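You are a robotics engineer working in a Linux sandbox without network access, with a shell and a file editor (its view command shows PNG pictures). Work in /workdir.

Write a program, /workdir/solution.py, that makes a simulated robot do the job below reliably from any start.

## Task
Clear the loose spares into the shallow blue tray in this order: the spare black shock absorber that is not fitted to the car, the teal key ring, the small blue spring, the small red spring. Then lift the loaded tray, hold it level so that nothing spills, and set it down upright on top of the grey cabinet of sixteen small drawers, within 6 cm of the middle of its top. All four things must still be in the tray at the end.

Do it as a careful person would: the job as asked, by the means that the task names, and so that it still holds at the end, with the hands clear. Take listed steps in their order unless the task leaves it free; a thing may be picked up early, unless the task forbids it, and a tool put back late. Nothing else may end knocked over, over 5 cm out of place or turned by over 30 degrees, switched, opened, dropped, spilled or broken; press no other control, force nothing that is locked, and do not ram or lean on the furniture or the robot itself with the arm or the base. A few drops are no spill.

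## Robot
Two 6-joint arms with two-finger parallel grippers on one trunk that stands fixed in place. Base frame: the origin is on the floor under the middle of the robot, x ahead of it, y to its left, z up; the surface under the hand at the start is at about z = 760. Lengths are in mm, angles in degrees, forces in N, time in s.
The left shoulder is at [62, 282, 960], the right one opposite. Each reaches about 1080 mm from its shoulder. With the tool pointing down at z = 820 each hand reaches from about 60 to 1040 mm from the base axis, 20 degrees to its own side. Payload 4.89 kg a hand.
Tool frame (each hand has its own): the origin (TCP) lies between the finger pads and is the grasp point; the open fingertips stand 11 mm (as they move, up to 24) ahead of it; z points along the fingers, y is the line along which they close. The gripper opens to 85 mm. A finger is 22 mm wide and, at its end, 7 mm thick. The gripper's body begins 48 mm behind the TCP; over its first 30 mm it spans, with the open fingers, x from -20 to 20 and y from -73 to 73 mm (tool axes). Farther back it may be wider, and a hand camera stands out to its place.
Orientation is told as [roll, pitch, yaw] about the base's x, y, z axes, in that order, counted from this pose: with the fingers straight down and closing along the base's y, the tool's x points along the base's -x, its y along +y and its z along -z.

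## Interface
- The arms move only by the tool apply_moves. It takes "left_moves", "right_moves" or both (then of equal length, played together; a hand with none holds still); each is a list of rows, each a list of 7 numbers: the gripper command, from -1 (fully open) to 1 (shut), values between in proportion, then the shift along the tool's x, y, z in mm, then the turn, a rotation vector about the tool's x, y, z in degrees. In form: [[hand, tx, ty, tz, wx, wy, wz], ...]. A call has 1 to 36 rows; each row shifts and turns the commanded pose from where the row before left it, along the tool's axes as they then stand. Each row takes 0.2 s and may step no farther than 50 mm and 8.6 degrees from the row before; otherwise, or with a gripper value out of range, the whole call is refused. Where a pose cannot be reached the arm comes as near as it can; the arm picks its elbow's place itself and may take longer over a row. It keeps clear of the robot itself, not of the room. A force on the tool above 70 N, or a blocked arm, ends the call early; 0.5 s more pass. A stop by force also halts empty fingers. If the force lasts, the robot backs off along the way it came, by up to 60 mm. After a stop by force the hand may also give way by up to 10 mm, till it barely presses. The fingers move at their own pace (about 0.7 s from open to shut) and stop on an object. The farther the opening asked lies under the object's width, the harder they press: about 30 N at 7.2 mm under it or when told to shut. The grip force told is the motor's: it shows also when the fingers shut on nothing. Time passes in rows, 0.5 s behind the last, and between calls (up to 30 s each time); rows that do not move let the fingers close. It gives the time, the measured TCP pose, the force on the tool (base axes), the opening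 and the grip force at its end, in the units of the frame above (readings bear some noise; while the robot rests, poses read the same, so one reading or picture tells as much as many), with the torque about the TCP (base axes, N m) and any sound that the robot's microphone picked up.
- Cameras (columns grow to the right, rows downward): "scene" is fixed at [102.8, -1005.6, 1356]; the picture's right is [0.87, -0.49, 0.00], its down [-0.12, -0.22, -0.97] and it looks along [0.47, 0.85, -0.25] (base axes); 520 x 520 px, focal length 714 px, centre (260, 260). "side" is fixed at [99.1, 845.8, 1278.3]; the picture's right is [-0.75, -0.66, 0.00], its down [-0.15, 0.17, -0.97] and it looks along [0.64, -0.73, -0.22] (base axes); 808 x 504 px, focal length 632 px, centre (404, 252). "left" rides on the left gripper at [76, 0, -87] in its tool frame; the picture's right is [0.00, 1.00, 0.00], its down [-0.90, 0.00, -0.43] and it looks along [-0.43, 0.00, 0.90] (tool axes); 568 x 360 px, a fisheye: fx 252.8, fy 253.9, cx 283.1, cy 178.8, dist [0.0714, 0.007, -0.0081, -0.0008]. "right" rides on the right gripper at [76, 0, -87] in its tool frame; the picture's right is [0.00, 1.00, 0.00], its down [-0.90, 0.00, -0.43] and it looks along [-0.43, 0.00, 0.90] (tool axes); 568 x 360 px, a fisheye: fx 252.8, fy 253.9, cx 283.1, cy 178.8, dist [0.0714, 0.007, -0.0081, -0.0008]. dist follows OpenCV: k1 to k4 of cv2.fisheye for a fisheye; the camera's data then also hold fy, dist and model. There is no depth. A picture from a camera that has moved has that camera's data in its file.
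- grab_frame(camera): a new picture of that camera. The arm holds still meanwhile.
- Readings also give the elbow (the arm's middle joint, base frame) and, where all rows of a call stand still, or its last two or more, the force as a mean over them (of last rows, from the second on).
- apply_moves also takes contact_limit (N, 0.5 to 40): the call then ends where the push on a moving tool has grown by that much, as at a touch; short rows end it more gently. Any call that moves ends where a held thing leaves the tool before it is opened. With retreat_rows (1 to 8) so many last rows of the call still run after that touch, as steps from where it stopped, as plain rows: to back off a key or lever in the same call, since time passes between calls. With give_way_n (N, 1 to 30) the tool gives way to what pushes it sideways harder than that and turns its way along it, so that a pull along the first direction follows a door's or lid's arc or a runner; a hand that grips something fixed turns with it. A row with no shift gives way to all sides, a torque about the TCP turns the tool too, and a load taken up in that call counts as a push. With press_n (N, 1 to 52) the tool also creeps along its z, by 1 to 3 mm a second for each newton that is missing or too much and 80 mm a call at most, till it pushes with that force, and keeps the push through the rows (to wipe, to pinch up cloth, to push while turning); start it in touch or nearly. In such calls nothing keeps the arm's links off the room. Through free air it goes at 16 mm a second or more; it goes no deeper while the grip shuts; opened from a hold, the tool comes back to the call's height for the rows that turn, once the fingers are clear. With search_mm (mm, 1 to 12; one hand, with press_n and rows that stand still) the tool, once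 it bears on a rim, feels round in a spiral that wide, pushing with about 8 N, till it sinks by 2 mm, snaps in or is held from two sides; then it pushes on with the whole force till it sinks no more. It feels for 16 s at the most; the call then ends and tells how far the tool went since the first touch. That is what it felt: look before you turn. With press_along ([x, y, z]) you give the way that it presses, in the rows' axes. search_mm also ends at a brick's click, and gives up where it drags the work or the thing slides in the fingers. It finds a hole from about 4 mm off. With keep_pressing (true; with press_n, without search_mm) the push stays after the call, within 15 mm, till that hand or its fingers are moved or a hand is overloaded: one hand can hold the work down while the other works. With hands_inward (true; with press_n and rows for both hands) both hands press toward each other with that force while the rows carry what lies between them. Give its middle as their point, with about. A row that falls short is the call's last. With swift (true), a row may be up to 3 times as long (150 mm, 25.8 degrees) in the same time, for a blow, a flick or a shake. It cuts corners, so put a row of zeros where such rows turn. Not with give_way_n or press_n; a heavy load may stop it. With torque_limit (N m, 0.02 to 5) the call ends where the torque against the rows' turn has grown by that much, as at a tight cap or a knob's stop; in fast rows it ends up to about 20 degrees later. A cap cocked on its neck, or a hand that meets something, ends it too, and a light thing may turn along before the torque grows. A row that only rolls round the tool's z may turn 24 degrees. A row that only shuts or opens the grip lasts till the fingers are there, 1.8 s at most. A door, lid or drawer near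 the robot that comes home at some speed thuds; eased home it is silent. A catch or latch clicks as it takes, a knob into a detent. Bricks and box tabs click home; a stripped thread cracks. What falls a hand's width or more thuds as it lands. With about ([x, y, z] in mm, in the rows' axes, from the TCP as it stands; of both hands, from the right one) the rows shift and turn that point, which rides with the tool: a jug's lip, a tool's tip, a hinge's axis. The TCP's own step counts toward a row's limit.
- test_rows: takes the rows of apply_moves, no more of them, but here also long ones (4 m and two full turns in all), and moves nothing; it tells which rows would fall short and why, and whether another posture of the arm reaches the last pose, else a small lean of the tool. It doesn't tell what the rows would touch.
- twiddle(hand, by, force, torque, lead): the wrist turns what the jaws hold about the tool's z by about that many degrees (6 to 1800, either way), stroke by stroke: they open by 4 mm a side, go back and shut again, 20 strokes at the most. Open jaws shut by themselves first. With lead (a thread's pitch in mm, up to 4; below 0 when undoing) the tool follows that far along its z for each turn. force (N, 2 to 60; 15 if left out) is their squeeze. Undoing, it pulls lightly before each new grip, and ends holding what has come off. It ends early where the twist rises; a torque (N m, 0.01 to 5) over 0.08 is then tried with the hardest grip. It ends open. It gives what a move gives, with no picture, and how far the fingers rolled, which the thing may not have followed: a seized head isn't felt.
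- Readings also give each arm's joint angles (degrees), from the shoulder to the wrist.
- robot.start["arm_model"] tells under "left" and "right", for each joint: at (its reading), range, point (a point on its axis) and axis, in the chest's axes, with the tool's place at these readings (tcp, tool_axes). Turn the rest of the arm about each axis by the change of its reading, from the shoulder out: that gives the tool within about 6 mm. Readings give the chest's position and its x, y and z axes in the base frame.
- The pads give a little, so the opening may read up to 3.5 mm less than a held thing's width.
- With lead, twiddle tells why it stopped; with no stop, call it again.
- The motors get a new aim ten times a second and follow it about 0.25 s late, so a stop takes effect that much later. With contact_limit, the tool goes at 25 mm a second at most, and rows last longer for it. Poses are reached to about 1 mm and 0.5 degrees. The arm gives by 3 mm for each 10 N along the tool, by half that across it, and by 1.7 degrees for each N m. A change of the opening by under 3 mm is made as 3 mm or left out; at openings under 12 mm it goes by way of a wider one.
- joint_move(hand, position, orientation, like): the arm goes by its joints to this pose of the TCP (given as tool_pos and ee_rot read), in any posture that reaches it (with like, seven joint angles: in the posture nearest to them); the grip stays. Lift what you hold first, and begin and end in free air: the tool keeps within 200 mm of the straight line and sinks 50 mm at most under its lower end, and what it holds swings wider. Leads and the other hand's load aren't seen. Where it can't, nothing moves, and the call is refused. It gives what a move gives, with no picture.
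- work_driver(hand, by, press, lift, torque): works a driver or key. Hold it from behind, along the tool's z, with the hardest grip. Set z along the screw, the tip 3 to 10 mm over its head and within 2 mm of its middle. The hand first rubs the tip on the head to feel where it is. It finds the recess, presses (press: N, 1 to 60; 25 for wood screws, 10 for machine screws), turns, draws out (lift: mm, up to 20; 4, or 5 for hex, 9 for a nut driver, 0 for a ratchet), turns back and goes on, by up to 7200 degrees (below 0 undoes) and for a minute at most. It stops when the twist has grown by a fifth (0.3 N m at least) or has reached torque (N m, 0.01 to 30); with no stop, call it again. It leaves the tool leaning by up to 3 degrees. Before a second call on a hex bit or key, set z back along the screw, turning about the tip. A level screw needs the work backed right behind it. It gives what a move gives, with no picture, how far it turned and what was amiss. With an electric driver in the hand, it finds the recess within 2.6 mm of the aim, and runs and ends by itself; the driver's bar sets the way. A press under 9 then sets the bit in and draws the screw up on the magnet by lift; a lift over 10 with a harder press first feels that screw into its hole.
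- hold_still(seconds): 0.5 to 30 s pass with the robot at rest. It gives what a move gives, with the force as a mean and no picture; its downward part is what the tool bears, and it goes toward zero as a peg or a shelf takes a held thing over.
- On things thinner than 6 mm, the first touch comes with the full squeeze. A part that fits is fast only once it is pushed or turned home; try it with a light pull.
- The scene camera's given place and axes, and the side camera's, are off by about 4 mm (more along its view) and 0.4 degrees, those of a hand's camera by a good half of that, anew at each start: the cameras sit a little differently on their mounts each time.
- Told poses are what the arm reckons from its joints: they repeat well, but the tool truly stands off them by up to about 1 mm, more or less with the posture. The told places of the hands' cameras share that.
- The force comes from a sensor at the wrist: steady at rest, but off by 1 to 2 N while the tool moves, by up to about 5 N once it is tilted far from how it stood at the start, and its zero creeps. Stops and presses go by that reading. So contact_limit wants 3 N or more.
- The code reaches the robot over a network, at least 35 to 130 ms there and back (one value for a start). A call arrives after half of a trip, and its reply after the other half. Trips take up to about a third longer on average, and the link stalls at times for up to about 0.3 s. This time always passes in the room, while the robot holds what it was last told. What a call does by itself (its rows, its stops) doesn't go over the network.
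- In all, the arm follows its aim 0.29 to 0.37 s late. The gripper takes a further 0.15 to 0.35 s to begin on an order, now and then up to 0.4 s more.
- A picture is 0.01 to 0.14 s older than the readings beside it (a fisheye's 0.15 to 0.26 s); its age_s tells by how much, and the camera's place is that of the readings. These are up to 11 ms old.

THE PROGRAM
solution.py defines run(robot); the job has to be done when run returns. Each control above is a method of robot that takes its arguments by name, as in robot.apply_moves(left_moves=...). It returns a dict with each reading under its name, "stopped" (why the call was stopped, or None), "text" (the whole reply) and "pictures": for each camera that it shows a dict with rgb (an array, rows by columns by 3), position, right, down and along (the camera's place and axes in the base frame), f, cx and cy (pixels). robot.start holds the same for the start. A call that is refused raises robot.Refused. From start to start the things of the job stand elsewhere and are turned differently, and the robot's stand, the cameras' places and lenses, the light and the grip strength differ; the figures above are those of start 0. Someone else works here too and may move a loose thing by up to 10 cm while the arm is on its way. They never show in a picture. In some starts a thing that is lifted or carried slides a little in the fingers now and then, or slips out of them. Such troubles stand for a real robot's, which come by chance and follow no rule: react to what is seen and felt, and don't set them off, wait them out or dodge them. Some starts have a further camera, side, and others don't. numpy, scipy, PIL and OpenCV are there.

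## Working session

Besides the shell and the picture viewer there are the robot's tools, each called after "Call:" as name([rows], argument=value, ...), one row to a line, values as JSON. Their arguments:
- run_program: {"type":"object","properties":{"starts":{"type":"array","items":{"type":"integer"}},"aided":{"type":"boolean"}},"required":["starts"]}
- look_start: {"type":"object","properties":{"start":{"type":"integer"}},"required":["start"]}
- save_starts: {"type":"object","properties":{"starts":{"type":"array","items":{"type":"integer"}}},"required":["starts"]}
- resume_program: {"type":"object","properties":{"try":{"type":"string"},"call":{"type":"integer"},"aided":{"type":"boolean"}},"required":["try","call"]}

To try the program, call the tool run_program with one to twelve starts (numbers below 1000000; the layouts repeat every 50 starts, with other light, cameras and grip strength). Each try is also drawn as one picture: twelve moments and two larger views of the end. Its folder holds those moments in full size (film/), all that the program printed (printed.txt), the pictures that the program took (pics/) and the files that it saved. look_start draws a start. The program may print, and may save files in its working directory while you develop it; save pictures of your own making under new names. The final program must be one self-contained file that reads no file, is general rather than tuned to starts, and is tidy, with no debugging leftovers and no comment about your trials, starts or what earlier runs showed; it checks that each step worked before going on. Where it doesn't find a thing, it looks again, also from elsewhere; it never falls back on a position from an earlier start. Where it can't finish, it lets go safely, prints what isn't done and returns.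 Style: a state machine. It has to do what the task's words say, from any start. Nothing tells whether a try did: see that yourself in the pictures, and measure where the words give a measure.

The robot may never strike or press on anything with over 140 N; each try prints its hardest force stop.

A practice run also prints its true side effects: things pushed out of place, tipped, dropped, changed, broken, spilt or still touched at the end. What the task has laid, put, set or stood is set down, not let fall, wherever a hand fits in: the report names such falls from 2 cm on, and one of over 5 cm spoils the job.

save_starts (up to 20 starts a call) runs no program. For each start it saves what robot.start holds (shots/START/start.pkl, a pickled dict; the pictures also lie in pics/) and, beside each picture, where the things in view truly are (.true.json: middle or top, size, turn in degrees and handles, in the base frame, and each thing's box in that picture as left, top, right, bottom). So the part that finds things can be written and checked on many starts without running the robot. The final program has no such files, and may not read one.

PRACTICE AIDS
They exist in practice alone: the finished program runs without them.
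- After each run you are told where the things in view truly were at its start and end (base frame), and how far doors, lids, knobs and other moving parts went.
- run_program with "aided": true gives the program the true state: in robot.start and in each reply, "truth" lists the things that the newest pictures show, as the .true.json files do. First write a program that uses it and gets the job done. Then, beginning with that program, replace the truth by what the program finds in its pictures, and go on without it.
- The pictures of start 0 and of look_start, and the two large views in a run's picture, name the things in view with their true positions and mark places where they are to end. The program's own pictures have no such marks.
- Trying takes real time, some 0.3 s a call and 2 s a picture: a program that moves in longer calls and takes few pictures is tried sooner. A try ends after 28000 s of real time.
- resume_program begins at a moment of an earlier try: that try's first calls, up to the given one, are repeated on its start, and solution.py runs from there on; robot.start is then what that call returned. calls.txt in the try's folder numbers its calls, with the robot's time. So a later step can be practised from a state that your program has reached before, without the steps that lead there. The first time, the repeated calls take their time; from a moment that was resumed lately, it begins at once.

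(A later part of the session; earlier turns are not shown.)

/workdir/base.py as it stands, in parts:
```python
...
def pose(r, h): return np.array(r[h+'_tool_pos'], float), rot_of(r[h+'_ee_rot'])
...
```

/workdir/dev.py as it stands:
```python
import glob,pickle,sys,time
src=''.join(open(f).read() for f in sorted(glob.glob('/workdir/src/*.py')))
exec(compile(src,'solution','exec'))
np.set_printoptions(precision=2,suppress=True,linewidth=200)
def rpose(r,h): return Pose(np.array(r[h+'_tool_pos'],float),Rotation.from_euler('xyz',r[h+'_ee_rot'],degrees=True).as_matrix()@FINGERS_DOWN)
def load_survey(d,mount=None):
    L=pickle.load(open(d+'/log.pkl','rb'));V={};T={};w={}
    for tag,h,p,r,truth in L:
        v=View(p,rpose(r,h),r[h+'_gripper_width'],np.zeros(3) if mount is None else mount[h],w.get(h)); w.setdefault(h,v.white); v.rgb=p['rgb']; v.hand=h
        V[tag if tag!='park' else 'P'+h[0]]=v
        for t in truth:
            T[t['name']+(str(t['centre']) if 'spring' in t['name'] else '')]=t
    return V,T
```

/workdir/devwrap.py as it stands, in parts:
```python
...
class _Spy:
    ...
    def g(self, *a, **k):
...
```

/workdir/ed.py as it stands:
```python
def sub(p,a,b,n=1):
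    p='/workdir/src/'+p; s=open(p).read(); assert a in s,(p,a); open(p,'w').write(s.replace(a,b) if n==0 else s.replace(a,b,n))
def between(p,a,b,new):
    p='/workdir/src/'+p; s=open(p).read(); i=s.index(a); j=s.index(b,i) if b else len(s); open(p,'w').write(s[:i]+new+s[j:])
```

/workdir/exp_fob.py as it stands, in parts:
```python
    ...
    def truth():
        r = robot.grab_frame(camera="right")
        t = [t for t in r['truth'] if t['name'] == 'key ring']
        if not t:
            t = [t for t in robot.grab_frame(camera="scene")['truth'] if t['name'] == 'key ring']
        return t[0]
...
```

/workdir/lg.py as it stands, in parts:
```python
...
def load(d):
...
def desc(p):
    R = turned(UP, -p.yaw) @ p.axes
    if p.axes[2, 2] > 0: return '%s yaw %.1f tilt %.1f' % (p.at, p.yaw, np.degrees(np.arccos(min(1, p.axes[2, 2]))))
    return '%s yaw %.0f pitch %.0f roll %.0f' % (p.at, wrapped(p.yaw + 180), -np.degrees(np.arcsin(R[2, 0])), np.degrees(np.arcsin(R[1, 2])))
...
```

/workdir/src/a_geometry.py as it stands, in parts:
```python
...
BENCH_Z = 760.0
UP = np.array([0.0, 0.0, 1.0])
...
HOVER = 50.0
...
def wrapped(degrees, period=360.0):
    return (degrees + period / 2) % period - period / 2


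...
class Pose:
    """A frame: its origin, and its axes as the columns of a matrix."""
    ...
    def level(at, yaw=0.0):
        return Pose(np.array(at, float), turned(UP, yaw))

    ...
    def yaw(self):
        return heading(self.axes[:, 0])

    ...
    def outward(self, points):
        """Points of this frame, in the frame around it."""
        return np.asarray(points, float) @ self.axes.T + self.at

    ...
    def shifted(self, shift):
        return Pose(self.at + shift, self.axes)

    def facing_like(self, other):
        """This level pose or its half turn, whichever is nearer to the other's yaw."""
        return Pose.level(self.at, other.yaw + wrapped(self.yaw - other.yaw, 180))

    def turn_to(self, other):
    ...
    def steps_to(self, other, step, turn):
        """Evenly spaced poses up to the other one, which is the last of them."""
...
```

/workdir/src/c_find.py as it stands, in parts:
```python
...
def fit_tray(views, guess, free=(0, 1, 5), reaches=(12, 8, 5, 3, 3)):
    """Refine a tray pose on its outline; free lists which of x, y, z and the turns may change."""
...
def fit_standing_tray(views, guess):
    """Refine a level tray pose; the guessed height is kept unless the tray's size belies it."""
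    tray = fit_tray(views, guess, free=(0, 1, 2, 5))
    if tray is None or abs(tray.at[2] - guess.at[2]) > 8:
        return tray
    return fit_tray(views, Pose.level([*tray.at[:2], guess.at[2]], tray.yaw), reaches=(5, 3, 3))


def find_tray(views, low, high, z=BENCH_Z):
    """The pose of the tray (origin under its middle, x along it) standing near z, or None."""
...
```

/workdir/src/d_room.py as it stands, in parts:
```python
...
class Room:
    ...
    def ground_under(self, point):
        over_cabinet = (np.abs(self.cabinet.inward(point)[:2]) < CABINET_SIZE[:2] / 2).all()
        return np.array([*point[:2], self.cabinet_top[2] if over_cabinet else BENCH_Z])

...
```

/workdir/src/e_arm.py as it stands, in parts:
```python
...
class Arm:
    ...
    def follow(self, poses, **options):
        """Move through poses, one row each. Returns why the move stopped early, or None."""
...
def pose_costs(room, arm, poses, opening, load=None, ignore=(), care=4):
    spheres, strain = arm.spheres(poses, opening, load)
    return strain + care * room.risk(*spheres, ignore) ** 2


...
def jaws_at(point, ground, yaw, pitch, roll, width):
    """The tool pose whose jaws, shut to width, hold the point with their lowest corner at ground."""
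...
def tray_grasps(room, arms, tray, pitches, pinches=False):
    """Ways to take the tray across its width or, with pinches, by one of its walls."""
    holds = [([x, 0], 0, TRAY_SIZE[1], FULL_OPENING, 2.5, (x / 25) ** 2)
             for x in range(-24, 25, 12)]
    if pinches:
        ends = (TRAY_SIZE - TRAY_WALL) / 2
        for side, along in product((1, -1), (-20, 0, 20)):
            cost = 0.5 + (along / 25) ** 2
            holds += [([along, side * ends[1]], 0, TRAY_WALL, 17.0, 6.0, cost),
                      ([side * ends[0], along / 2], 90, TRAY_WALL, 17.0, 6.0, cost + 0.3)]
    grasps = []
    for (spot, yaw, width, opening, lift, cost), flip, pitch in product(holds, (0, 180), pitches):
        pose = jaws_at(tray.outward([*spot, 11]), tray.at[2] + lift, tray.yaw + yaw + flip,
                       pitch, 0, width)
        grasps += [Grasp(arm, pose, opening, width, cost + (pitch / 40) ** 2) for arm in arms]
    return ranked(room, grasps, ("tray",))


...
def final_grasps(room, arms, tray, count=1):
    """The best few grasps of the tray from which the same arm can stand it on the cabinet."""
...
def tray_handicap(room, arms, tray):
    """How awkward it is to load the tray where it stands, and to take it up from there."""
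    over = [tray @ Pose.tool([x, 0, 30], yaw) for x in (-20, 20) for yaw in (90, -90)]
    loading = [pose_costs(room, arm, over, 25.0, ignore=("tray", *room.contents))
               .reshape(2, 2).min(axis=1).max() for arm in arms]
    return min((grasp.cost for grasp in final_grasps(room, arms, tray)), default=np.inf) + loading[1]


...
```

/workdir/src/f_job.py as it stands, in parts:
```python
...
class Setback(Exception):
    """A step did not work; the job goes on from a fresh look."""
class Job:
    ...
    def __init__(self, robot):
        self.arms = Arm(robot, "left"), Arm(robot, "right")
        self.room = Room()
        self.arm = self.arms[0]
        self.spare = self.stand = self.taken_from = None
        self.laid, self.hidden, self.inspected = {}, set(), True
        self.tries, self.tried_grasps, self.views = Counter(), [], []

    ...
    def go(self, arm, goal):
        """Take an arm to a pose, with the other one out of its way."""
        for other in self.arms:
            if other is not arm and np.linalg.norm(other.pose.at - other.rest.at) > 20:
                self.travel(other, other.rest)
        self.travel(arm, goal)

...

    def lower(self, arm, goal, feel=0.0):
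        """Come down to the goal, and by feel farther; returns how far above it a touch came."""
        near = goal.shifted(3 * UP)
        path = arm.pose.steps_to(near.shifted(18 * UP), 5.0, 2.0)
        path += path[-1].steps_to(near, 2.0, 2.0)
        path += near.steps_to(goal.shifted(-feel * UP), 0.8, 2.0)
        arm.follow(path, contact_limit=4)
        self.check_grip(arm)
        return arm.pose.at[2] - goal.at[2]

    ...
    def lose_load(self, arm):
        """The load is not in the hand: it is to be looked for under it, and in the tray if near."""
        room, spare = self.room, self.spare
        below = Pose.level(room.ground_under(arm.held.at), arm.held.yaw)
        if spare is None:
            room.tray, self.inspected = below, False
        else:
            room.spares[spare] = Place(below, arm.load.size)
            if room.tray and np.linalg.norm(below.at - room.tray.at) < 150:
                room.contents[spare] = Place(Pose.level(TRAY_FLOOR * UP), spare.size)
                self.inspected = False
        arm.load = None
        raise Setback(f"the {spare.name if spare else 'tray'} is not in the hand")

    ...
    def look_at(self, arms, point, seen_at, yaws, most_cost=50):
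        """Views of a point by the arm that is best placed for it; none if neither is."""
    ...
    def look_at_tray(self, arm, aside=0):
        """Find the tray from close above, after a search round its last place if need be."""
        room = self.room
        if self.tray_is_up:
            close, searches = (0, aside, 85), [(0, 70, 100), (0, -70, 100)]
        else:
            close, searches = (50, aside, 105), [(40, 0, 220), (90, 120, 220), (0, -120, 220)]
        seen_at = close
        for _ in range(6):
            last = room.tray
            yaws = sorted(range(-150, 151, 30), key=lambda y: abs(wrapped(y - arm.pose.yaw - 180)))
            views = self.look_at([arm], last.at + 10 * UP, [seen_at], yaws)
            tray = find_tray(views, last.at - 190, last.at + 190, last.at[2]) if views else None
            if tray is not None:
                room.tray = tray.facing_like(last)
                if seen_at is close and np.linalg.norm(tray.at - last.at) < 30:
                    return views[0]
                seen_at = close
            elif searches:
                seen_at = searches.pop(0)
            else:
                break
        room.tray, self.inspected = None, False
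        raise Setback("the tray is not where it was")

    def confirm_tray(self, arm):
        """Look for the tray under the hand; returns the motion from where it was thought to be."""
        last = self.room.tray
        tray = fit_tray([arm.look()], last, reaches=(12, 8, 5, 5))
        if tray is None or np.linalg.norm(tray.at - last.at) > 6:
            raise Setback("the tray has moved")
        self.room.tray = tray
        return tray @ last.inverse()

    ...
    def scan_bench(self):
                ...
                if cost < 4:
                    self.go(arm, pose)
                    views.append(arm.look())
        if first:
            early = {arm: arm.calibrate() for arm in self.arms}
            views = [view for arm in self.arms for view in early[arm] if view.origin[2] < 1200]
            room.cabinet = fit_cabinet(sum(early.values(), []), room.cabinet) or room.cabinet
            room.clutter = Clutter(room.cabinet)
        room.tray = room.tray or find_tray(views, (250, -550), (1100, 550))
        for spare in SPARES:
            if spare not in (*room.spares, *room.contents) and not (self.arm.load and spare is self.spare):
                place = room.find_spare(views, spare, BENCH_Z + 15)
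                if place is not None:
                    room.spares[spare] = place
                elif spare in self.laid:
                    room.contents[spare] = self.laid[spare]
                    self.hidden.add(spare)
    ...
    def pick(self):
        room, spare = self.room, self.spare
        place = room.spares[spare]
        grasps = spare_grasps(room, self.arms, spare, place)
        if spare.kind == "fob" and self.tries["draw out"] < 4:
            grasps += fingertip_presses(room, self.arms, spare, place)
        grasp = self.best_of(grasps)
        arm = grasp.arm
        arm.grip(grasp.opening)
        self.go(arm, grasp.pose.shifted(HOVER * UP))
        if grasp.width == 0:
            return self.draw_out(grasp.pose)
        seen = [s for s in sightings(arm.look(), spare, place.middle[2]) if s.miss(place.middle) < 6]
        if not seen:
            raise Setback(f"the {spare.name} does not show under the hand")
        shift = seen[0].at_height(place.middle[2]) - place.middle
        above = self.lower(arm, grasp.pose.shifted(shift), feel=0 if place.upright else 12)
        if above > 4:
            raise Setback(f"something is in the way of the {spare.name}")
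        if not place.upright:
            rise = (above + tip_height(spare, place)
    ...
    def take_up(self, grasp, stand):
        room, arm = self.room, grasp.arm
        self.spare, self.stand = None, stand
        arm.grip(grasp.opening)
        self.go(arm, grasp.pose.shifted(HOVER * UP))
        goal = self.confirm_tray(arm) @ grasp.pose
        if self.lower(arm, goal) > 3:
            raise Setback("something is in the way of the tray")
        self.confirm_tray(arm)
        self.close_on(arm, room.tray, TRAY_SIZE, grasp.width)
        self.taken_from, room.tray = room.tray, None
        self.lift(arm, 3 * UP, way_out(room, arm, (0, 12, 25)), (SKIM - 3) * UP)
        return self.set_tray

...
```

View /workdir/v/a.png

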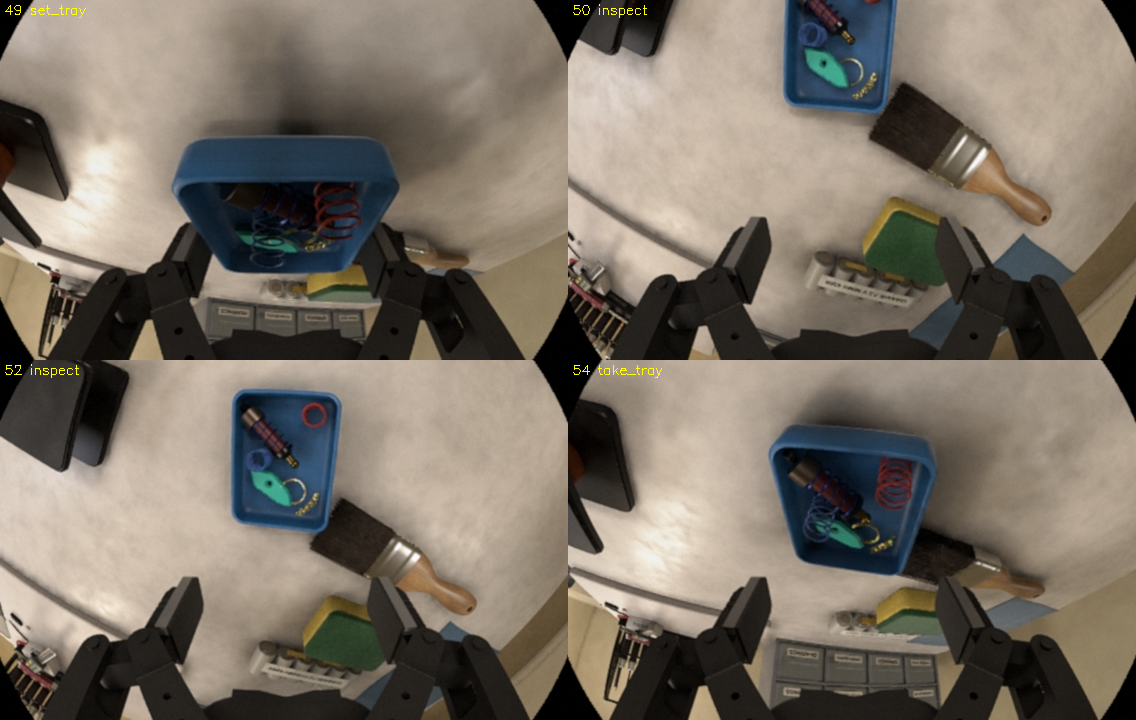

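```bash
cd /workdir && cat src/c_find.py
```

```text
# ---------------------------------------------------------------- the cabinet and the tray

def neutral(view):
    """How surely a pixel has the hue of the bench, which the grey cabinet shares."""
    return (ramp(np.abs(view.red + 0.02), 0.17, 0.09)
            * ramp(view.blue, -0.26, -0.06) * ramp(view.blue, 0.22, 0.12))


def cabinet_corners(values):
    return Pose.level([values[0], values[1], BENCH_Z], values[2]).outward(CABINET_SHAPE)


def fit_cabinet(views, guess):
    """Refine the cabinet's pose on its outline, or return None."""
    layers = [(view, 1.5 * neutral(view) * ramp(view.light, 1.0, 0.25), view.open, cabinet_corners)
              for view in views if view.shows(guess.outward(CABINET_SHAPE)).sum() > 1]
    (x, y, yaw), share = fit_outline(layers, [*guess.at[:2], guess.yaw], (10, 6, 4, 3, 3))
    return Pose.level([x, y, BENCH_Z], yaw) if share > 0.6 else None


def find_cabinet(views):
    """The cabinet's pose (origin under its middle, x from front to back), or None."""
    gains = [((neutral(view) * ramp(view.light, 0.1, 0.2) * ramp(view.light, 0.8, 0.6) - 0.45)
              * view.open)[2::4, 2::4] for view in views]

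    def grey_covered(values):
        total = 0.0
        for view, gain in zip(views, gains):
            pixels = (view.contour(cabinet_corners(values), spacing=0.15) / 4).astype(np.int32)
            total += gain[cv2.fillPoly(np.zeros(gain.shape, np.uint8), [pixels], 1) > 0].sum()
        return total

    best = max(product(range(700, 1200, 40), range(-400, 640, 40), (0,)), key=grey_covered)
    for step in (16, 6):
        best = max((np.add(best, np.multiply(move, (step, step, step / 3)))
                    for move in product((-2, -1, 0, 1, 2), repeat=3)), key=grey_covered)
    return fit_cabinet(views, Pose.level([*best[:2], BENCH_Z], best[2]))


def ground_grid(low, high, step, z):
    xs, ys = np.arange(low[0], high[0], step), np.arange(low[1], high[1], step)
    return np.stack(np.meshgrid(xs, ys, [z], indexing="ij"), -1)[:, :, 0]


def best_match(images, templates, step, reach, yaws):
    """The score, grid index and yaw at which weighted regions best fit gridded images.

    templates(x, y) gives one weight array for each image, in the thing's own axes.
    """
    offsets = np.arange(-int(reach / step), int(reach / step) + 1) * step
    x, y = np.meshgrid(offsets, offsets, indexing="ij")
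    best = (-np.inf, None, None)
    for yaw in yaws:
        cos, sin = np.cos(np.radians(yaw)), np.sin(np.radians(yaw))
        scores = sum(cv2.filter2D(image.astype(np.float32), -1, weights.astype(np.float32),
                                  borderType=cv2.BORDER_CONSTANT)
                     for image, weights in zip(images, templates(cos * x + sin * y,
                                                                 cos * y - sin * x)))
        if scores.max() > best[0]:
            best = (scores.max(), np.unravel_index(scores.argmax(), scores.shape), yaw)
    return best


def tray_blue(view):
    return ramp(view.blue, 0.26, 0.36) * ramp(view.red, -0.15, -0.3) * (view.light > 0.12)


def fit_tray(views, guess, free=(0, 1, 5), reaches=(12, 8, 5, 3, 3)):
    """Refine a tray pose on its outline; free lists which of x, y, z and the turns may change."""
    def moved(values):
        change = np.zeros(6)
        change[list(free)] = values
        spin = Rotation.from_rotvec(change[3:], degrees=True).as_matrix()
        return guess @ Pose(change[:3], spin)

    layers = [(view, view.blueness, view.open, lambda values: moved(values).outward(TRAY_SHAPE))
              for view in views]
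    values, share = fit_outline(layers, np.zeros(len(free)), reaches, stiffness=0.02)
    return moved(values) if share > 0.65 else None


def fit_standing_tray(views, guess):
    """Refine a level tray pose; the guessed height is kept unless the tray's size belies it."""
    tray = fit_tray(views, guess, free=(0, 1, 2, 5))
    if tray is None or abs(tray.at[2] - guess.at[2]) > 8:
        return tray
    return fit_tray(views, Pose.level([*tray.at[:2], guess.at[2]], tray.yaw), reaches=(5, 3, 3))


def find_tray(views, low, high, z=BENCH_Z):
    """The pose of the tray (origin under its middle, x along it) standing near z, or None."""
    def template(x, y):
        beyond = np.maximum(np.abs(x) - TRAY_SIZE[0] / 2, np.abs(y) - TRAY_SIZE[1] / 2)
        inside, around = beyond < 0, (beyond > 4) & (beyond < 16)
        return [inside / inside.sum() - around / around.sum()]

    grid = ground_grid(low, high, 3.0, z + 12)
    shown = sum(view.shows(grid) for view in views)
    blue = sum(view.lookup(tray_blue(view) * view.open, grid) for view in views)
    score, index, yaw = best_match([blue / np.maximum(shown, 1)], template, 3.0, 90,
                                   range(0, 180, 6))
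    if score < 0.35:
        return None
    guess = Pose.level([*grid[index][:2], z], yaw)
    views = [view for view in views if view.lookup(tray_blue(view) * view.open,
                                                   guess.outward(TRAY_SHAPE * 0.8)).mean() > 0.4]
    return fit_standing_tray(views, guess)


# ---------------------------------------------------------------- the spares

@dataclass(frozen=True)
class Spare:
    """A loose part. Its frame has x along its length when it lies."""
    name: str
    kind: str
    length: float
    width: float
    height: float
    tint: object
    spread: tuple

    @property
    def size(self):
        return np.array([self.length, self.width, self.height], float)


SHOCK = Spare("shock absorber", "shock", 62, 18, 16,
              lambda v: np.minimum(v.red + v.blue, 2.5 * v.blue + 0.1) / 2 * (v.light < 0.6),
              (2.0, 8.5, 4.0, 15.0))
KEY_RING = Spare("key ring", "fob", 44, 17, 7,
                 lambda v: (-v.red - 2.5 * np.abs(v.blue + 0.06)) * v.light / 1.5,
                 (2.0, 7.0, 4.0, 13.0))
BLUE_SPRING = Spare("blue spring", "spring", 24, 14, 14,
                    lambda v: (v.blue + 0.8 * np.minimum(v.red, 0) - 2 * np.maximum(v.red, 0)),
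                    (2.5, 7.0, 3.5, 10.0))
RED_SPRING = Spare("red spring", "spring", 24, 14, 14,
                   lambda v: 0.7 * (v.red - 1.2 * np.abs(v.blue)),
                   (2.5, 7.0, 3.5, 10.0))
SPARES = (SHOCK, KEY_RING, BLUE_SPRING, RED_SPRING)


@dataclass
class Sighting:
    """A patch of a spare's colour in one view."""
    view: View
    ray: np.ndarray
    covariance: np.ndarray
    yaw: float
    score: float

    def at_height(self, z):
        return self.view.origin + self.ray * (z - self.view.origin[2]) / self.ray[2]

    def miss(self, point):
        return np.linalg.norm(np.cross(point - self.view.origin, self.ray))


def sightings(view, spare, z):
    """Patches that have the spare's colour and size if they lie at about this height."""
    tint = np.maximum(spare.tint(view), 0) * view.open * (view.light > 0.07)
    smooth = cv2.GaussianBlur(tint.astype(np.float32), (0, 0), 1.0)
    scale = view.focal[0] / max(view.origin[2] - z, 100)
    gap = 2 * int(1.5 * scale) + 1
    mask = cv2.morphologyEx((smooth > 0.05).astype(np.uint8), cv2.MORPH_CLOSE,
                            np.ones((gap, gap), np.uint8))
    labels, _ = ndimage.label(mask)
    plain = np.maximum(neutral(view) * (view.light > 0.45), tray_blue(view))
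    found = []
    for label, (rows, columns) in enumerate(ndimage.find_objects(labels), 1):
        pad = int(4 + 4 * scale)
        window = (slice(max(rows.start - pad, 0), rows.stop + pad),
                  slice(max(columns.start - pad, 0), columns.stop + pad))
        patch = labels[window] == label
        if not 12 <= patch.sum() <= 20000 or smooth[window][patch].max() < 0.075:
            continue
        distance = ndimage.distance_transform_edt(~patch)
        if not view.open[window][distance < 2].all():
            continue
        weights = tint[window][patch] + 1e-6
        rays = view.rays(np.argwhere(patch)[:, ::-1] + [window[1].start, window[0].start])
        ray = unit(weights @ rays)
        if ray[2] > -0.35:
            continue
        reach = (z - view.origin[2]) / ray[2]
        covariance = np.cov(rays.T * reach, aweights=weights)
        thin, long = np.sqrt(np.linalg.eigvalsh(covariance)[1:])
        if not (spare.spread[0] < thin < spare.spread[1]
                and spare.spread[2] < long < spare.spread[3]):
            continue
        ground = rays[:, :2] / rays[:, 2:]
        yaw = heading(np.linalg.eigh(np.cov(ground.T, aweights=weights))[1][:, 1])
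        around = (distance > 2) & (distance <= pad) & view.open[window]
        sighting = Sighting(view, ray, covariance, yaw, plain[window][around].mean())
        if spare.kind == "shock":
            sighting = match_shock(sighting, z)
        elif spare.kind == "spring" and view.light[window][patch].mean() < 0.36:
            continue
        if sighting.score > 0.3:
            found.append(sighting)
    return found


def band(x, y, near, far, inner, outer):
    """Weights that average over near < x < far and inner < |y| < outer."""
    region = (ramp(np.abs(x - (near + far) / 2), (far - near + 1) / 2, (far - near - 1) / 2)
              * ramp(np.abs(y), outer + 0.5, outer - 0.5) * (np.abs(y) >= inner))
    return region / region.sum()


def shock_colours(view, pose):
    """How well the colours along a pose are the shock's: bronze cap, purple body, brass rod."""
    grid = ground_grid((-32, -18), (33, 19), 1.0, 0)
    x, y = grid[..., 0], grid[..., 1]
    pixels = view.project(pose.outward(grid))
    light, red, blue = (sample(image, pixels) for image in (view.light, view.red, view.blue))
    purple = ramp(red, 0.15, 0.35) * ramp(blue, 0, 0.12)
    bronze = ramp(red, 0.03, 0.08) * ramp(red, 0.3, 0.2) * ramp(blue, 0, -0.05) * (light < 0.55)
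    brass = ramp(blue, -0.12, -0.3) * ramp(red, 0.35, 0.2)
    body_only = (band(x, y, -8, 10, 0, 4) - band(x, y, -23, -15, 0, 5)
                 - band(x, y, 17, 30, 0, 5) - band(x, y, -12, 14, 10, 16))
    return np.sum(0.5 * purple * body_only + 0.3 * bronze * band(x, y, -22, -16, 0, 4)
                  + 0.4 * brass * band(x, y, 18, 31, 0, 4))


def match_shock(sighting, z):
    """Refine a purple patch on the shock absorber's shape, and score it by shape and colours."""
    def template(x, y):
        dark = (band(x, y, -24, 14, 0, 8.5) - 0.7 * band(x, y, -24, 12, 9.5, 15)
                - 0.15 * band(x, y, -32, -25, 6, 12) - 0.15 * band(x, y, -38, -32, 0, 8))
        return [0.7 * dark, 0.5 * (band(x, y, -13, 14, 0, 7) - band(x, y, -24, -14, 0, 8))]

    view, middle = sighting.view, sighting.at_height(z)
    grid = ground_grid(middle - 48, middle + 48, 1.0, z)
    pixels = view.project(grid)
    images = [sample(ramp(view.light, 0.75, 0.35), pixels, 0.5),
              sample(ramp(SHOCK.tint(view), 0.04, 0.16), pixels)]
    yaw = best_match(images, template, 1.0, 40, range(0, 360, 12))[2]
    score, index, yaw = best_match(images, template, 1.0, 40, range(yaw - 10, yaw + 11, 2))
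    score += shock_colours(view, Pose.level(grid[index], yaw)) - 0.8
    return replace(sighting, ray=unit(grid[index] - view.origin), yaw=yaw, score=score)


def meet(group, z, trust=0.02):
    """The point nearest to the rays of some sightings, drawn lightly toward the height z."""
    matrix, vector = trust * np.outer(UP, UP), trust * z * UP
    for sighting in group:
        across = np.eye(3) - np.outer(sighting.ray, sighting.ray)
        matrix, vector = matrix + across, vector + across @ sighting.view.origin
    return np.linalg.solve(matrix, vector)


def candidates(views, spare, z):
    """Places that several views agree on, the best first, as (score, point, sightings)."""
    pool = [sighting for view in views for sighting in sightings(view, spare, z)]
    found = []
    while pool:
        groups = []
        for seed, lift in product(pool, (-8, 0, 8, 16)):
            point = seed.at_height(z + lift)
            group = [s for s in pool if s.miss(point) < 7]
            groups.append((sum(s.score for s in group), group))
        score, group = max(groups, key=lambda entry: entry[0])
        pool = [s for s in pool if not any(s is member for member in group)]
        found.append((score, meet(group, z), group))
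    return found


@dataclass
class Place:
    """Where a spare is: a level pose under its middle, and its extent along that pose's axes."""
    pose: Pose
    size: np.ndarray

    @property
    def middle(self):
        return self.pose.at + UP * self.size[2] / 2

    @property
    def upright(self):
        return self.size[2] > self.size[0]


def spring_axis(group):
    """The axis, upright or level, that best explains the spread of a spring's patches."""
    def misfit(axis):
        along = np.outer(axis, axis)
        model = 48.0 * along + 21.0 * (np.eye(3) - along)
        total = 0.0
        for sighting in group:
            across = np.eye(3) - np.outer(sighting.ray, sighting.ray)
            error = across @ model @ across - sighting.covariance
            total += np.sum((error - np.trace(error) / 2 * across) ** 2)
        return total

    return min([UP] + [turned(UP, yaw)[:, 0] for yaw in range(0, 180, 6)], key=misfit)


def ring_side(group, middle, yaw):
    """The fob's yaw, turned so that its x axis points to the brass ring."""
    def brass(direction):
        patch = Pose.level(middle, direction).outward(ground_grid((20, -14), (38, 14), 1.0, -2))
        return sum(s.view.lookup((s.view.blue < -0.2) & s.view.open, patch).sum() for s in group)

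    return max((yaw, yaw + 180), key=brass)


def place_of(spare, group, z):
    """A spare's place from sightings of it; z is a guess at the height of its middle."""
    middle = meet(group, z, trust=0.002)
    size = spare.size
    if spare.kind == "spring":
        axis = spring_axis(group)
        yaw = heading(axis)
        size = size[::-1] if axis[2] else size
    else:
        steep = np.array([s.ray[2] ** 4 for s in group])
        yaw = np.degrees(np.angle(steep @ np.exp(2j * np.radians([s.yaw for s in group])))) / 2
        yaw = ring_side(group, middle, yaw) if spare.kind == "fob" else yaw
    ground = middle[2] - size[2] / 2
    if ground < BENCH_Z + 4:
        ground = BENCH_Z
        middle = meet(group, ground + size[2] / 2, trust=10)
    return Place(Pose.level([*middle[:2], ground], yaw), size)


def spares_in_tray(view, tray):
    """The spares that show against the tray's blue, each with its pose in the tray's frame."""
    def shock(x, y):
        return [0.6 * band(x, y, -24, 14, 0, 6) + 0.4 * band(x, y, -31, 31, 0, 2)
                - 0.3 * band(x, y, -20, 20, 11, 15)]

    def fob(x, y):
        return [band(x, y, -17, 17, 0, 5) - 0.5 * band(x, y, -17, 17, 10, 13)]

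    def spring(x, y):
        return [(np.hypot(x, y) < 8) / 200]

    grid = ground_grid(TRAY_WALL - TRAY_SIZE / 2, TRAY_SIZE / 2 - TRAY_WALL, 1.0, TRAY_FLOOR + 8)
    pixels = view.project(tray.outward(grid))
    red, blue = (sample(image, pixels) for image in (view.red, view.blue))
    red, blue = red - np.median(red), blue - np.median(blue)
    looks = {SHOCK: (ramp(red, 0.2, 0.5), shock, 0.6),
             KEY_RING: (ramp(blue, -0.15, -0.3) * ramp(red, 0.1, -0.1), fob, 0.35),
             BLUE_SPRING: (ramp(blue + 0.7 * np.minimum(red, 0.2), 0.08, 0.2), spring, 0.11),
             RED_SPRING: (ramp(red + 0.5 * np.minimum(blue, 0), 0.45, 0.8), spring, 0.15)}
    unclaimed, found = view.shows(tray.outward(grid)), {}
    for spare, (image, template, least) in looks.items():
        yaws = (0,) if spare.kind == "spring" else range(0, 360, 4)
        score, index, yaw = best_match([image * unclaimed], template, 1.0, 34, yaws)
        if score > least:
            found[spare] = Pose.level([*grid[index][:2], TRAY_FLOOR], yaw)
            if spare is SHOCK:
                unclaimed = unclaimed & (box_distance(grid, found[spare], (52, 21, 20)) > 0)
    return found
```

```bash
cd /workdir && cat src/b_view.py; cat lg.py
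```

```text
# ---------------------------------------------------------------- pictures

def ramp(values, zero, one):
    return np.clip((values - zero) / (one - zero), 0, 1)


def sample(image, pixels, outside=0.0):
    """Bilinear samples of an image at pixel positions (..., 2)."""
    return ndimage.map_coordinates(image, [pixels[..., 1], pixels[..., 0]], order=1, cval=outside)


class View:
    """One picture of a hand's fisheye camera, balanced so that the bench is white."""

    def __init__(self, picture, tool, opening, mount_error, white=None):
        self.picture, self.tool, self.opening = picture, tool, opening
        self.origin = np.array(picture["position"], float) + tool.axes @ mount_error
        self.axes = np.array([picture["right"], picture["down"], picture["along"]], float)
        self.focal = np.array([picture["f"], picture.get("fy", picture["f"])])
        self.centre = np.array([picture["cx"], picture["cy"]])
        self.distortion = np.append(np.array(picture["dist"])[::-1], 1.0)
        rgb = cv2.GaussianBlur(picture["rgb"].astype(np.float32), (0, 0), 0.6)
        self.shape = rgb.shape[:2]
        self.open = self._open_mask(mount_error)
        self.white = self._bench_colour(rgb, white)
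        red, green, blue = np.moveaxis(rgb / self.white + 0.02, 2, 0).astype(np.float32)
        self.light = (red + green + blue) / 3
        self.red, self.blue = np.log(red / green), np.log(blue / green)
        shade = 0.25 * cv2.GaussianBlur(self.light, (0, 0), 8) + 0.04
        self.blueness = np.clip((blue - red) / shade, 0, 4)

    def _open_mask(self, mount_error):
        """Pixels that show the room, not the hand or the lens's rim."""
        mask = np.zeros(self.shape, np.uint8)
        cv2.circle(mask, tuple(self.centre.astype(int).tolist()), int(1.12 * self.focal[0]), 1, -1)
        for part in hand_parts(self.opening):
            mask[self.silhouette(self.tool.outward(part))] = 0
        margin = 7 if mount_error.any() else 15
        return cv2.erode(mask, np.ones((margin, margin), np.uint8), borderValue=0) > 0

    def _bench_colour(self, rgb, known):
        ground = np.stack(np.meshgrid(np.arange(300, 1000, 8.0), np.arange(-400, 400, 8.0),
                                      [BENCH_Z]), -1).reshape(-1, 3)
        columns, rows = self.project(ground[self.shows(ground)]).astype(int).T
        colours = rgb[rows, columns]
        if known is not None:
            ratio = colours / known
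            level = ratio.mean(axis=1)
            colours = colours[(np.ptp(ratio, axis=1) < 0.15 * level) & (level > 0.7)]
            if len(colours) < 200:
                return known
        level = colours.mean(axis=1)
        return np.median(colours[level >= np.median(level)], axis=0)

    def project(self, points):
        local = (points - self.origin) @ self.axes.T
        off_axis = np.hypot(local[..., 0], local[..., 1]) + 1e-9
        angle = np.minimum(np.arctan2(off_axis, local[..., 2]), 1.5)
        radius = angle * np.polyval(self.distortion, angle * angle)
        return self.centre + self.focal * local[..., :2] * (radius / off_axis)[..., None]

    def rays(self, pixels):
        plane = (np.asarray(pixels, float) - self.centre) / self.focal
        angle = radius = np.linalg.norm(plane, axis=-1, keepdims=True) + 1e-9
        for _ in range(8):
            angle = radius / np.polyval(self.distortion, angle * angle)
        return np.concatenate([plane / radius * np.sin(angle), np.cos(angle)], -1) @ self.axes

    def on_plane(self, pixels, z):
        rays = self.rays(pixels)
        return self.origin + rays * (z - self.origin[2]) / np.minimum(rays[..., 2:], -1e-3)

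    def lookup(self, image, points):
        """An image's nearest pixels at these points; zero outside the picture."""
        pixels = self.project(points).round().astype(int) + 1
        return np.pad(image, 1)[np.clip(pixels[..., 1], 0, self.shape[0] + 1),
                                np.clip(pixels[..., 0], 0, self.shape[1] + 1)]

    def shows(self, points):
        return self.lookup(self.open, points)

    def outline(self, corners, spacing=0.012):
        """Points round a convex body's silhouette, as (corner, next corner, part of the way)."""
        rays = unit(corners - self.origin)
        middle = unit(rays.mean(axis=0))
        across = unit(np.cross(self.axes[1], middle))
        flat = rays @ np.array([across, np.cross(middle, across)]).T
        hull = ConvexHull(flat / np.maximum(rays @ middle, 0.05)[:, None]).vertices
        first, second, along = [], [], []
        for a, b in zip(hull, np.roll(hull, -1)):
            count = int(np.linalg.norm(rays[a] - rays[b]) / spacing) + 1
            first += [a] * count
            second += [b] * count
            along += list((np.arange(count) + 0.5) / count)
        return np.array(first), np.array(second), np.array(along)[:, None]

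    def contour(self, corners, spacing=0.012):
        first, second, along = self.outline(corners, spacing)
        return self.project(corners[first] + along * (corners[second] - corners[first]))

    def silhouette(self, corners):
        outline = self.contour(corners).round().astype(np.int32)
        return cv2.fillPoly(np.zeros(self.shape, np.uint8), [outline], 1) > 0


def match_edges(view, image, usable, corners, reach):
    """Look for the edge across each point of a silhouette; also count the points looked at."""
    offsets = np.arange(-reach - 1.5, reach + 1.6, 0.5)
    first, second, along = view.outline(corners)
    edge = corners[second] - corners[first]
    pixels = view.project(corners[first] + along * edge)
    tangent = unit(view.project(corners[first] + (along + 0.01) * edge) - pixels)
    normal = tangent[:, ::-1] * [1, -1]
    line = pixels[:, None] + offsets[:, None] * normal[:, None]
    profile = sample(image, line)
    fall = np.maximum(profile[:, :-6] - profile[:, 6:], 0)
    near_peak = np.abs(np.arange(fall.shape[1]) - fall.argmax(axis=1)[:, None]) <= 4
    weight = (fall * near_peak) ** 3 + 1e-12
    found = pixels + (weight @ offsets[3:-3] / weight.sum(axis=1))[:, None] * normal
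    seen = sample(usable.astype(np.float32), line).min(axis=1) > 0.99
    good = seen & (fall.max(axis=1) > 0.25)
    return [part[good] for part in (first, second, along, normal, found)], seen.sum()


def fit_outline(layers, values, reaches, stiffness=0.0):
    """Adjust values until silhouettes lie on the edges of their images.

    A layer is (view, image, usable, body): body(values) gives the corners of a convex body,
    and the image is high inside it and low around it. Returns the values and the share of
    the usable outline that was found where it belongs.
    """
    start = np.array(values, float)
    change, share = np.zeros(len(start)), 0.0
    for reach in reaches if layers else ():
        matches, counts = zip(*[match_edges(view, image, usable, body(start + change), reach)
                                for view, image, usable, body in layers])

        def misses(trial):
            parts = []
            for (view, _, _, body), (first, second, along, normal, found) in zip(layers, matches):
                corners = body(start + trial)
                pixels = view.project(corners[first] + along * (corners[second] - corners[first]))
                parts.append(((pixels - found) * normal).sum(axis=1))
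            return np.concatenate(parts)

        if len(misses(change)) < 12:
            return start + change, 0.0
        change = least_squares(lambda c: np.append(misses(c), np.multiply(stiffness, c)), change,
                               loss="cauchy", f_scale=max(1.0, reach / 4), max_nfev=15).x
        share = (np.abs(misses(change)) < 0.7 * reach).sum() / sum(counts)
    return start + change, share


def measure_mount_error(views):
    """How far the camera sits off its told place, from the fingertips in open-jawed views."""
    view = views[0]
    darkness = 1 - np.percentile([np.minimum(v.light, 0.7) for v in views], 80, axis=0) / 0.7
    layers = []
    for side in (1, -1):
        pad = view.tool.outward(finger_pad(view.opening, side))
        column, row = view.project(pad[[0, 4]].mean(axis=0)).astype(int).tolist()
        tip = np.zeros(view.shape, np.uint8)
        cv2.rectangle(tip, (column - 30 * side, row - 40), (column + 14 * side, row + 45), 1, -1)
        layers.append((view, darkness, tip, lambda s, pad=pad: pad - view.tool.axes @ s))
    shift, share = fit_outline(layers, np.zeros(3), (7, 4, 3), stiffness=0.3)
    told = [v.tool.inward(v.origin) for v in views]
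    return shift + told[0] - np.mean(told, axis=0) if share > 0.6 else np.zeros(3)
from dev import *
def load(d):
    L=pickle.load(open(d+'/log.pkl','rb')); V=[]
    mount={}
    for e in L: mount[e['hand']]=e['mount']
    for e in L:
        v=View(e['picture'],Pose(*e['tool']),e['opening'],mount[e['hand']],e['white']); v.rgb=e['picture']['rgb']; v.e=e; v.truth={}
        for t in e['truth'] or []: v.truth.setdefault(t['name'],[]).append(t)
        V.append(v)
    return V
def show(d,idx,cols=2,sc=1.0,out='v/a.png',crop=None):
    L=pickle.load(open(d+'/log.pkl','rb')); ims=[]
    for i in idx:
        im=L[i]['picture']['rgb']
        if crop: im=im[crop[1]:crop[3],crop[0]:crop[2]]
        im=cv2.resize(np.ascontiguousarray(im[:,:,::-1]),None,fx=sc,fy=sc,interpolation=cv2.INTER_CUBIC if sc>1 else cv2.INTER_AREA)
        cv2.putText(im,'%d %s'%(i,L[i]['state']),(4,14),0,0.45,(0,255,255),1); ims.append(im)
    grid(ims,cols,out)
def grid(ims,cols,out='v/a.png'):
    ims=list(ims)
    while len(ims)%cols: ims.append(ims[0]*0)
    cv2.imwrite(out,np.vstack([np.hstack(ims[i:i+cols]) for i in range(0,len(ims),cols)]))
import types
def snaps(d): return pickle.load(open(d+'/snaps.pkl','rb'))[0]
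def restore(d,i):
    S,st=pickle.load(open(d+'/snaps.pkl','rb')); s=S[i]; job=Job(types.SimpleNamespace(start=st)); r=job.room; P=lambda p: None if p is None else Pose(*p)
    by={x.name:x for x in SPARES}
    r.cabinet=P(s['cabinet']); r.tray=P(s['tray'])
    if s['filled'] is not None:
        r.clutter=Clutter(r.cabinet); f=r.clutter.filled; r.clutter.filled=np.unpackbits(s['filled'])[:f.size].reshape(f.shape).astype(bool)
    r.spares={by[k]:Place(P(p),z) for k,(p,z) in s['spares'].items()}; r.contents={by[k]:Place(P(p),z) for k,(p,z) in s['contents'].items()}
    for a,(p,o,l) in zip(job.arms,s['arms']): a.pose=P(p); a.opening=a.asked_opening=o; a.load=l and Load(P(l[0]),l[1],l[2])
    job.spare=by.get(s['spare']); job.extra=s['extra']
    return job
def desc(p):
    R = turned(UP, -p.yaw) @ p.axes
    if p.axes[2, 2] > 0: return '%s yaw %.1f tilt %.1f' % (p.at, p.yaw, np.degrees(np.arccos(min(1, p.axes[2, 2]))))
    return '%s yaw %.0f pitch %.0f roll %.0f' % (p.at, wrapped(p.yaw + 180), -np.degrees(np.arcsin(R[2, 0])), np.degrees(np.arcsin(R[1, 2])))
def heights(room,c,r=16,step=2):
    C=room.clutter;C.distance(np.zeros((1,3)));solid=C._distances==0
    H=np.where(solid.any(2),solid.sum(2)*5-1,0)
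    i,j=((c[:2]-C.LOW[:2])/5).round().astype(int)
    for a in range(i+r,i-r-1,-step): print(' '.join('%3d'%H[a,b] if H[a,b] else '  .' for b in range(j+r,j-r-1,-step)))
if __name__=='__main__':
    a=sys.argv; show(a[1],eval(a[2]),int(a[3]),float(a[4]),crop=eval(a[5]) if len(a)>5 else None)
```

```bash
cd /workdir && python - <<'E'
import glob,re
n={}
for d in sorted(glob.glob('runs/01[3-7]_*/log.txt')):
    L=open(d).read().splitlines(); t0=None; out=[]
    for i,l in enumerate(L):
        if l.startswith('=='): st=l.split(' cpu')[0][3:]
        m=re.search(r'#\d+ apply . n(\d+) t(\d+) \[(\S+) (\S+) (\S+)\].* w (\S+) (\S+) F',l)
        if m:
            if m.group(1)=='1' and float(m.group(7))>15 and st.startswith(('pick','take','shift')): t0=int(m.group(2)); what=st; z0=float(m.group(5)); n[what.split()[-1] if 'pick' in what else what]=n.get(what.split()[-1] if 'pick' in what else what,0)+1
            if 'left the tool' in l: out.append('%s +%ds dz%d'%(what.replace('pick ','')[:9],int(m.group(2))-t0,float(m.group(5))-z0))
        if 'SLID' in l: out.append('slid')
    if out: print(d[5:-8],out)
print(n)
E
```

```text
013_start17 ['shift_tra +4s dz90', 'key ring +0s dz0']
014_start12 ['slid']
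014_start15 ['slid']
014_start7 ['key ring +2s dz41']
014_start8 ['slid']
014_start9 ['key ring +1s dz34']
015_start15 ['shock abs +7s dz76']
015_start18 ['slid', 'key ring +2s dz28', 'slid']
015_start20 ['key ring +0s dz0']
015_start23 ['shock abs +5s dz66']
015_start24 ['key ring +4s dz55', 'blue spri +1s dz38']
017_start29 ['key ring +4s dz65']
017_start64 ['take_tray +4s dz79']
017_start67 ['shift_tra +4s dz95', 'shift_tra +10s dz189', 'key ring +4s dz56', 'blue spri +4s dz60', 'slid']
{'absorber': 45, 'ring': 55, 'spring': 72, 'take_tray ': 34, 'shift_tray shock absorber': 10}
```

```bash
cd /workdir && python - <<'E'
from ed import *
A='e_arm.py'; J='f_job.py'; C='c_find.py'
sub('a_geometry.py','''        """This level pose or its half turn, whichever is nearer to the other's yaw."""
        return Pose.level(self.at, other.yaw + wrapped(self.yaw - other.yaw, 180))
''','''        """This pose or its half turn about its z, whichever is nearer to the other's yaw."""
        return self @ Pose.level(np.zeros(3), 180 * (abs(wrapped(self.yaw - other.yaw)) > 90))
''')
between(C,'def fit_standing_tray','def find_tray','''def fit_standing_tray(views, guess, may_lean):
    """Refine a level tray pose; its height and level are kept unless the views belie them."""
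    if may_lean:
        tray = fit_tray(views, guess, free=range(6), reaches=(20, 12, 8, 5, 3, 3))
        if tray is not None and tray.tilt > 4:
            return tray
    tray = fit_tray(views, guess, free=(0, 1, 2, 5))
    if tray is None or abs(tray.at[2] - guess.at[2]) > 8:
        return tray
    return fit_tray(views, Pose.level([*tray.at[:2], guess.at[2]], tray.yaw), reaches=(5, 3, 3))


''')
sub(C,'def find_tray(views, low, high, z=BENCH_Z):','def find_tray(views, low, high, z, may_lean):')
sub(C,'return fit_standing_tray(views, guess)','return fit_standing_tray(views, guess, may_lean)')
sub(A,'''        pose = jaws_at(tray.outward([*spot, 11]), tray.at[2] + lift, tray.yaw + yaw + flip,
                       pitch, 0, width)
''','''        pose = tray @ jaws_at(np.array([*spot, 11.0]), lift, yaw + flip, pitch, 0, width)
''')
sub(A,'''    return min((grasp.cost for grasp in final_grasps(room, arms, tray)), default=np.inf) + loading[1]
''','''    taking = min((grasp.cost for grasp in final_grasps(room, arms, tray)), default=np.inf)
    return loading + taking + tray.tilt
''')
sub(A,'''    loading = [pose_costs(room, arm, over, 25.0, ignore=("tray", *room.contents))
               .reshape(2, 2).min(axis=1).max() for arm in arms]
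''','''    loading = pose_costs(room, arms[1], over, 25.0, ignore=("tray", *room.contents))
    loading = loading.reshape(2, 2).min(axis=1).max()
''')
sub(J,'''        self.laid, self.hidden, self.inspected = {}, set(), True
''','''        self.laid, self.hidden = {}, set()
        self.inspected, self.tray_may_lean = True, False
''')
between(J,'    def lower(self','        arm.follow(path, contact_limit=4)','''    def lower(self, arm, goal, feel=0.0, up=UP):
        """Come down to the goal, and by feel farther; returns how far above it a touch came."""
        near = goal.shifted(3 * up)
        path = arm.pose.steps_to(near.shifted(18 * up), 5.0, 2.0)
        path += path[-1].steps_to(near, 2.0, 2.0)
        path += near.steps_to(goal.shifted(-feel * up), 0.8, 2.0)
''')
sub(J,'''            room.tray, self.inspected = below, False
''','''            room.tray, self.inspected, self.tray_may_lean = below, False, True
''')
between(J,'            views = self.look_at([arm], last.at + 10 * UP','            elif searches:','''            sides = [(0, 0, 0), (0, 70, 0), (0, -70, 0)][:3 if self.tray_may_lean else 1]
            views = self.look_at([arm], last.at + 10 * UP, np.add(seen_at, sides), yaws)
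            tray = views and find_tray(views, last.at - 190, last.at + 190,
                                       room.ground_under(last.at)[2], self.tray_may_lean)
            if tray:
                room.tray = tray.facing_like(last)
                if seen_at is close and np.linalg.norm(tray.at - last.at) < 30:
                    self.tray_may_lean = tray.tilt > 1
                    return views[0]
                seen_at = close
''')
sub(J,'''            raise Setback("the tray has moved")''','''            self.tray_may_lean = True
            raise Setback("the tray has moved")''')
sub(J,'find_tray(views, (250, -550), (1100, 550))','find_tray(views, (250, -550), (1100, 550), BENCH_Z,\n                                           self.tray_may_lean)')
sub(J,'''        self.go(arm, grasp.pose.shifted(HOVER * UP))
        goal = self.confirm_tray(arm) @ grasp.pose
        if self.lower(arm, goal) > 3:
''','''        up = room.tray.axes[:, 2]
        self.go(arm, grasp.pose.shifted(HOVER * up))
        if self.lower(arm, self.confirm_tray(arm) @ grasp.pose, up=up) > 3:
''')
sub(J,'self.taken_from, room.tray = room.tray, None','self.taken_from, room.tray, self.tray_may_lean = room.tray, None, False')
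E
./mk.sh; cat dev.py; cat > t28.py <<'E'
from lg import *
V=load('runs/017_start64')
for idx in ([52,54],[52,50],[50,51,52],[52,56],[52]):
    vs=[V[i] for i in idx]; t=find_tray(vs,np.array([400,-50]),np.array([700,250]),760,True); print(idx,t and desc(t), t and t.outward([0,0,10]))
for d in sorted(glob.glob('runs/017_*')):
    V=load(d); vs=[v for v in V if v.e['state']=='scan_bench'][:10]; t=find_tray(vs,(250,-550),(1100,550),760,True); print(d,t and desc(t))
E
python t28.py
```

```text
1905 solution.py
import glob,pickle,sys,time
src=''.join(open(f).read() for f in sorted(glob.glob('/workdir/src/*.py')))
exec(compile(src,'solution','exec'))
np.set_printoptions(precision=2,suppress=True,linewidth=200)
def rpose(r,h): return Pose(np.array(r[h+'_tool_pos'],float),Rotation.from_euler('xyz',r[h+'_ee_rot'],degrees=True).as_matrix()@FINGERS_DOWN)
def load_survey(d,mount=None):
    L=pickle.load(open(d+'/log.pkl','rb'));V={};T={};w={}
    for tag,h,p,r,truth in L:
        v=View(p,rpose(r,h),r[h+'_gripper_width'],np.zeros(3) if mount is None else mount[h],w.get(h)); w.setdefault(h,v.white); v.rgb=p['rgb']; v.hand=h
        V[tag if tag!='park' else 'P'+h[0]]=v
        for t in truth:
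            T[t['name']+(str(t['centre']) if 'spring' in t['name'] else '')]=t
    return V,T
[52, 54] [522.06  77.83 765.88] yaw 26.2 tilt 9.1 [522.71  76.38 775.75]
[52, 50] [522.02  77.83 765.56] yaw 26.3 tilt 9.4 [522.81  76.4  775.43]
[50, 51, 52] [522.02  77.83 765.56] yaw 26.3 tilt 9.4 [522.81  76.4  775.43]
[52, 56] [522.15  77.73 765.7 ] yaw 26.2 tilt 9.1 [522.83  76.31 775.57]
[52] [522.02  77.83 765.56] yaw 26.3 tilt 9.4 [522.81  76.4  775.43]
runs/017_start25 [575.85  42.03 760.  ] yaw 171.2 tilt 0.0
runs/017_start26 [466.5  -66.46 760.  ] yaw 68.5 tilt 0.0
runs/017_start27 [534.81 -76.96 760.  ] yaw 159.8 tilt 0.0
runs/017_start28 [527.52 -49.37 760.  ] yaw 81.7 tilt 0.0
runs/017_start29 [595.28  67.23 760.  ] yaw 177.2 tilt 0.0
runs/017_start50 [585.23  47.   760.  ] yaw 69.1 tilt 0.0
runs/017_start60 [639.57  78.86 760.  ] yaw 90.6 tilt 0.0
runs/017_start64 [504.33  58.61 760.  ] yaw 29.2 tilt 0.0
runs/017_start67 [845.39 183.72 760.  ] yaw 108.7 tilt 0.0
runs/017_start70 [471.5  -61.57 760.  ] yaw 51.4 tilt 0.0
```

```bash
cd /workdir && cat > t28.py <<'E'
from lg import *
out=[]
for d in sorted(glob.glob('runs/01[457]_*')):
    if d.endswith('t64'): continue
    V=load(d)
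    for i,v in enumerate(V):
        if v.e['state'] in('inspect','put','take_tray','shift_tray') and 'parts tray' in v.truth and V[i-1].e['state']!=v.e['state']:
            t=v.truth['parts tray'][0]; g=Pose.level(np.array(t['centre'])-[2,-2,10],t['yaw']+2)
            f=fit_tray([v],g,free=range(6),reaches=(20,12,8,5,3,3))
            out.append((f.tilt if f else -1,d[5:],i,v.e['state'],f and f.at[2]-g.at[2]))
a=np.array([o[0] for o in out]); print(len(a),(a<0).sum(),np.percentile(a,[50,90,97,99,100]))
for o in sorted(out)[-10:]: print(o)
E
time python t28.py
```

```text
264 0 [0.41 0.79 0.96 1.07 1.24]
(0.9417734852340297, '017_start67', 48, 'inspect', np.float64(-0.9196395482689468))
(0.9497216126991327, '015_start23', 34, 'put', np.float64(-0.26478301480835853))
(1.0015276265327782, '015_start22', 52, 'inspect', np.float64(0.5566705516607726))
(1.0118902346411833, '017_start26', 51, 'inspect', np.float64(-1.1551814111317071))
(1.0446277245601339, '014_start8', 42, 'put', np.float64(-0.17473132734880892))
(1.048126863347765, '017_start27', 52, 'inspect', np.float64(0.4250186351443972))
(1.0683020328557185, '017_start67', 14, 'shift_tray', np.float64(-0.5395732456239557))
(1.068652170212481, '014_start15', 144, 'put', np.float64(-0.6567429036711019))
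(1.1639619443800457, '014_start0', 20, 'put', np.float64(-0.2744776899403405))
(1.2377970603682829, '015_start15', 45, 'put', np.float64(-0.5431255454152506))
real	0m25.204s
user	0m23.963s
sys	0m1.268s
```

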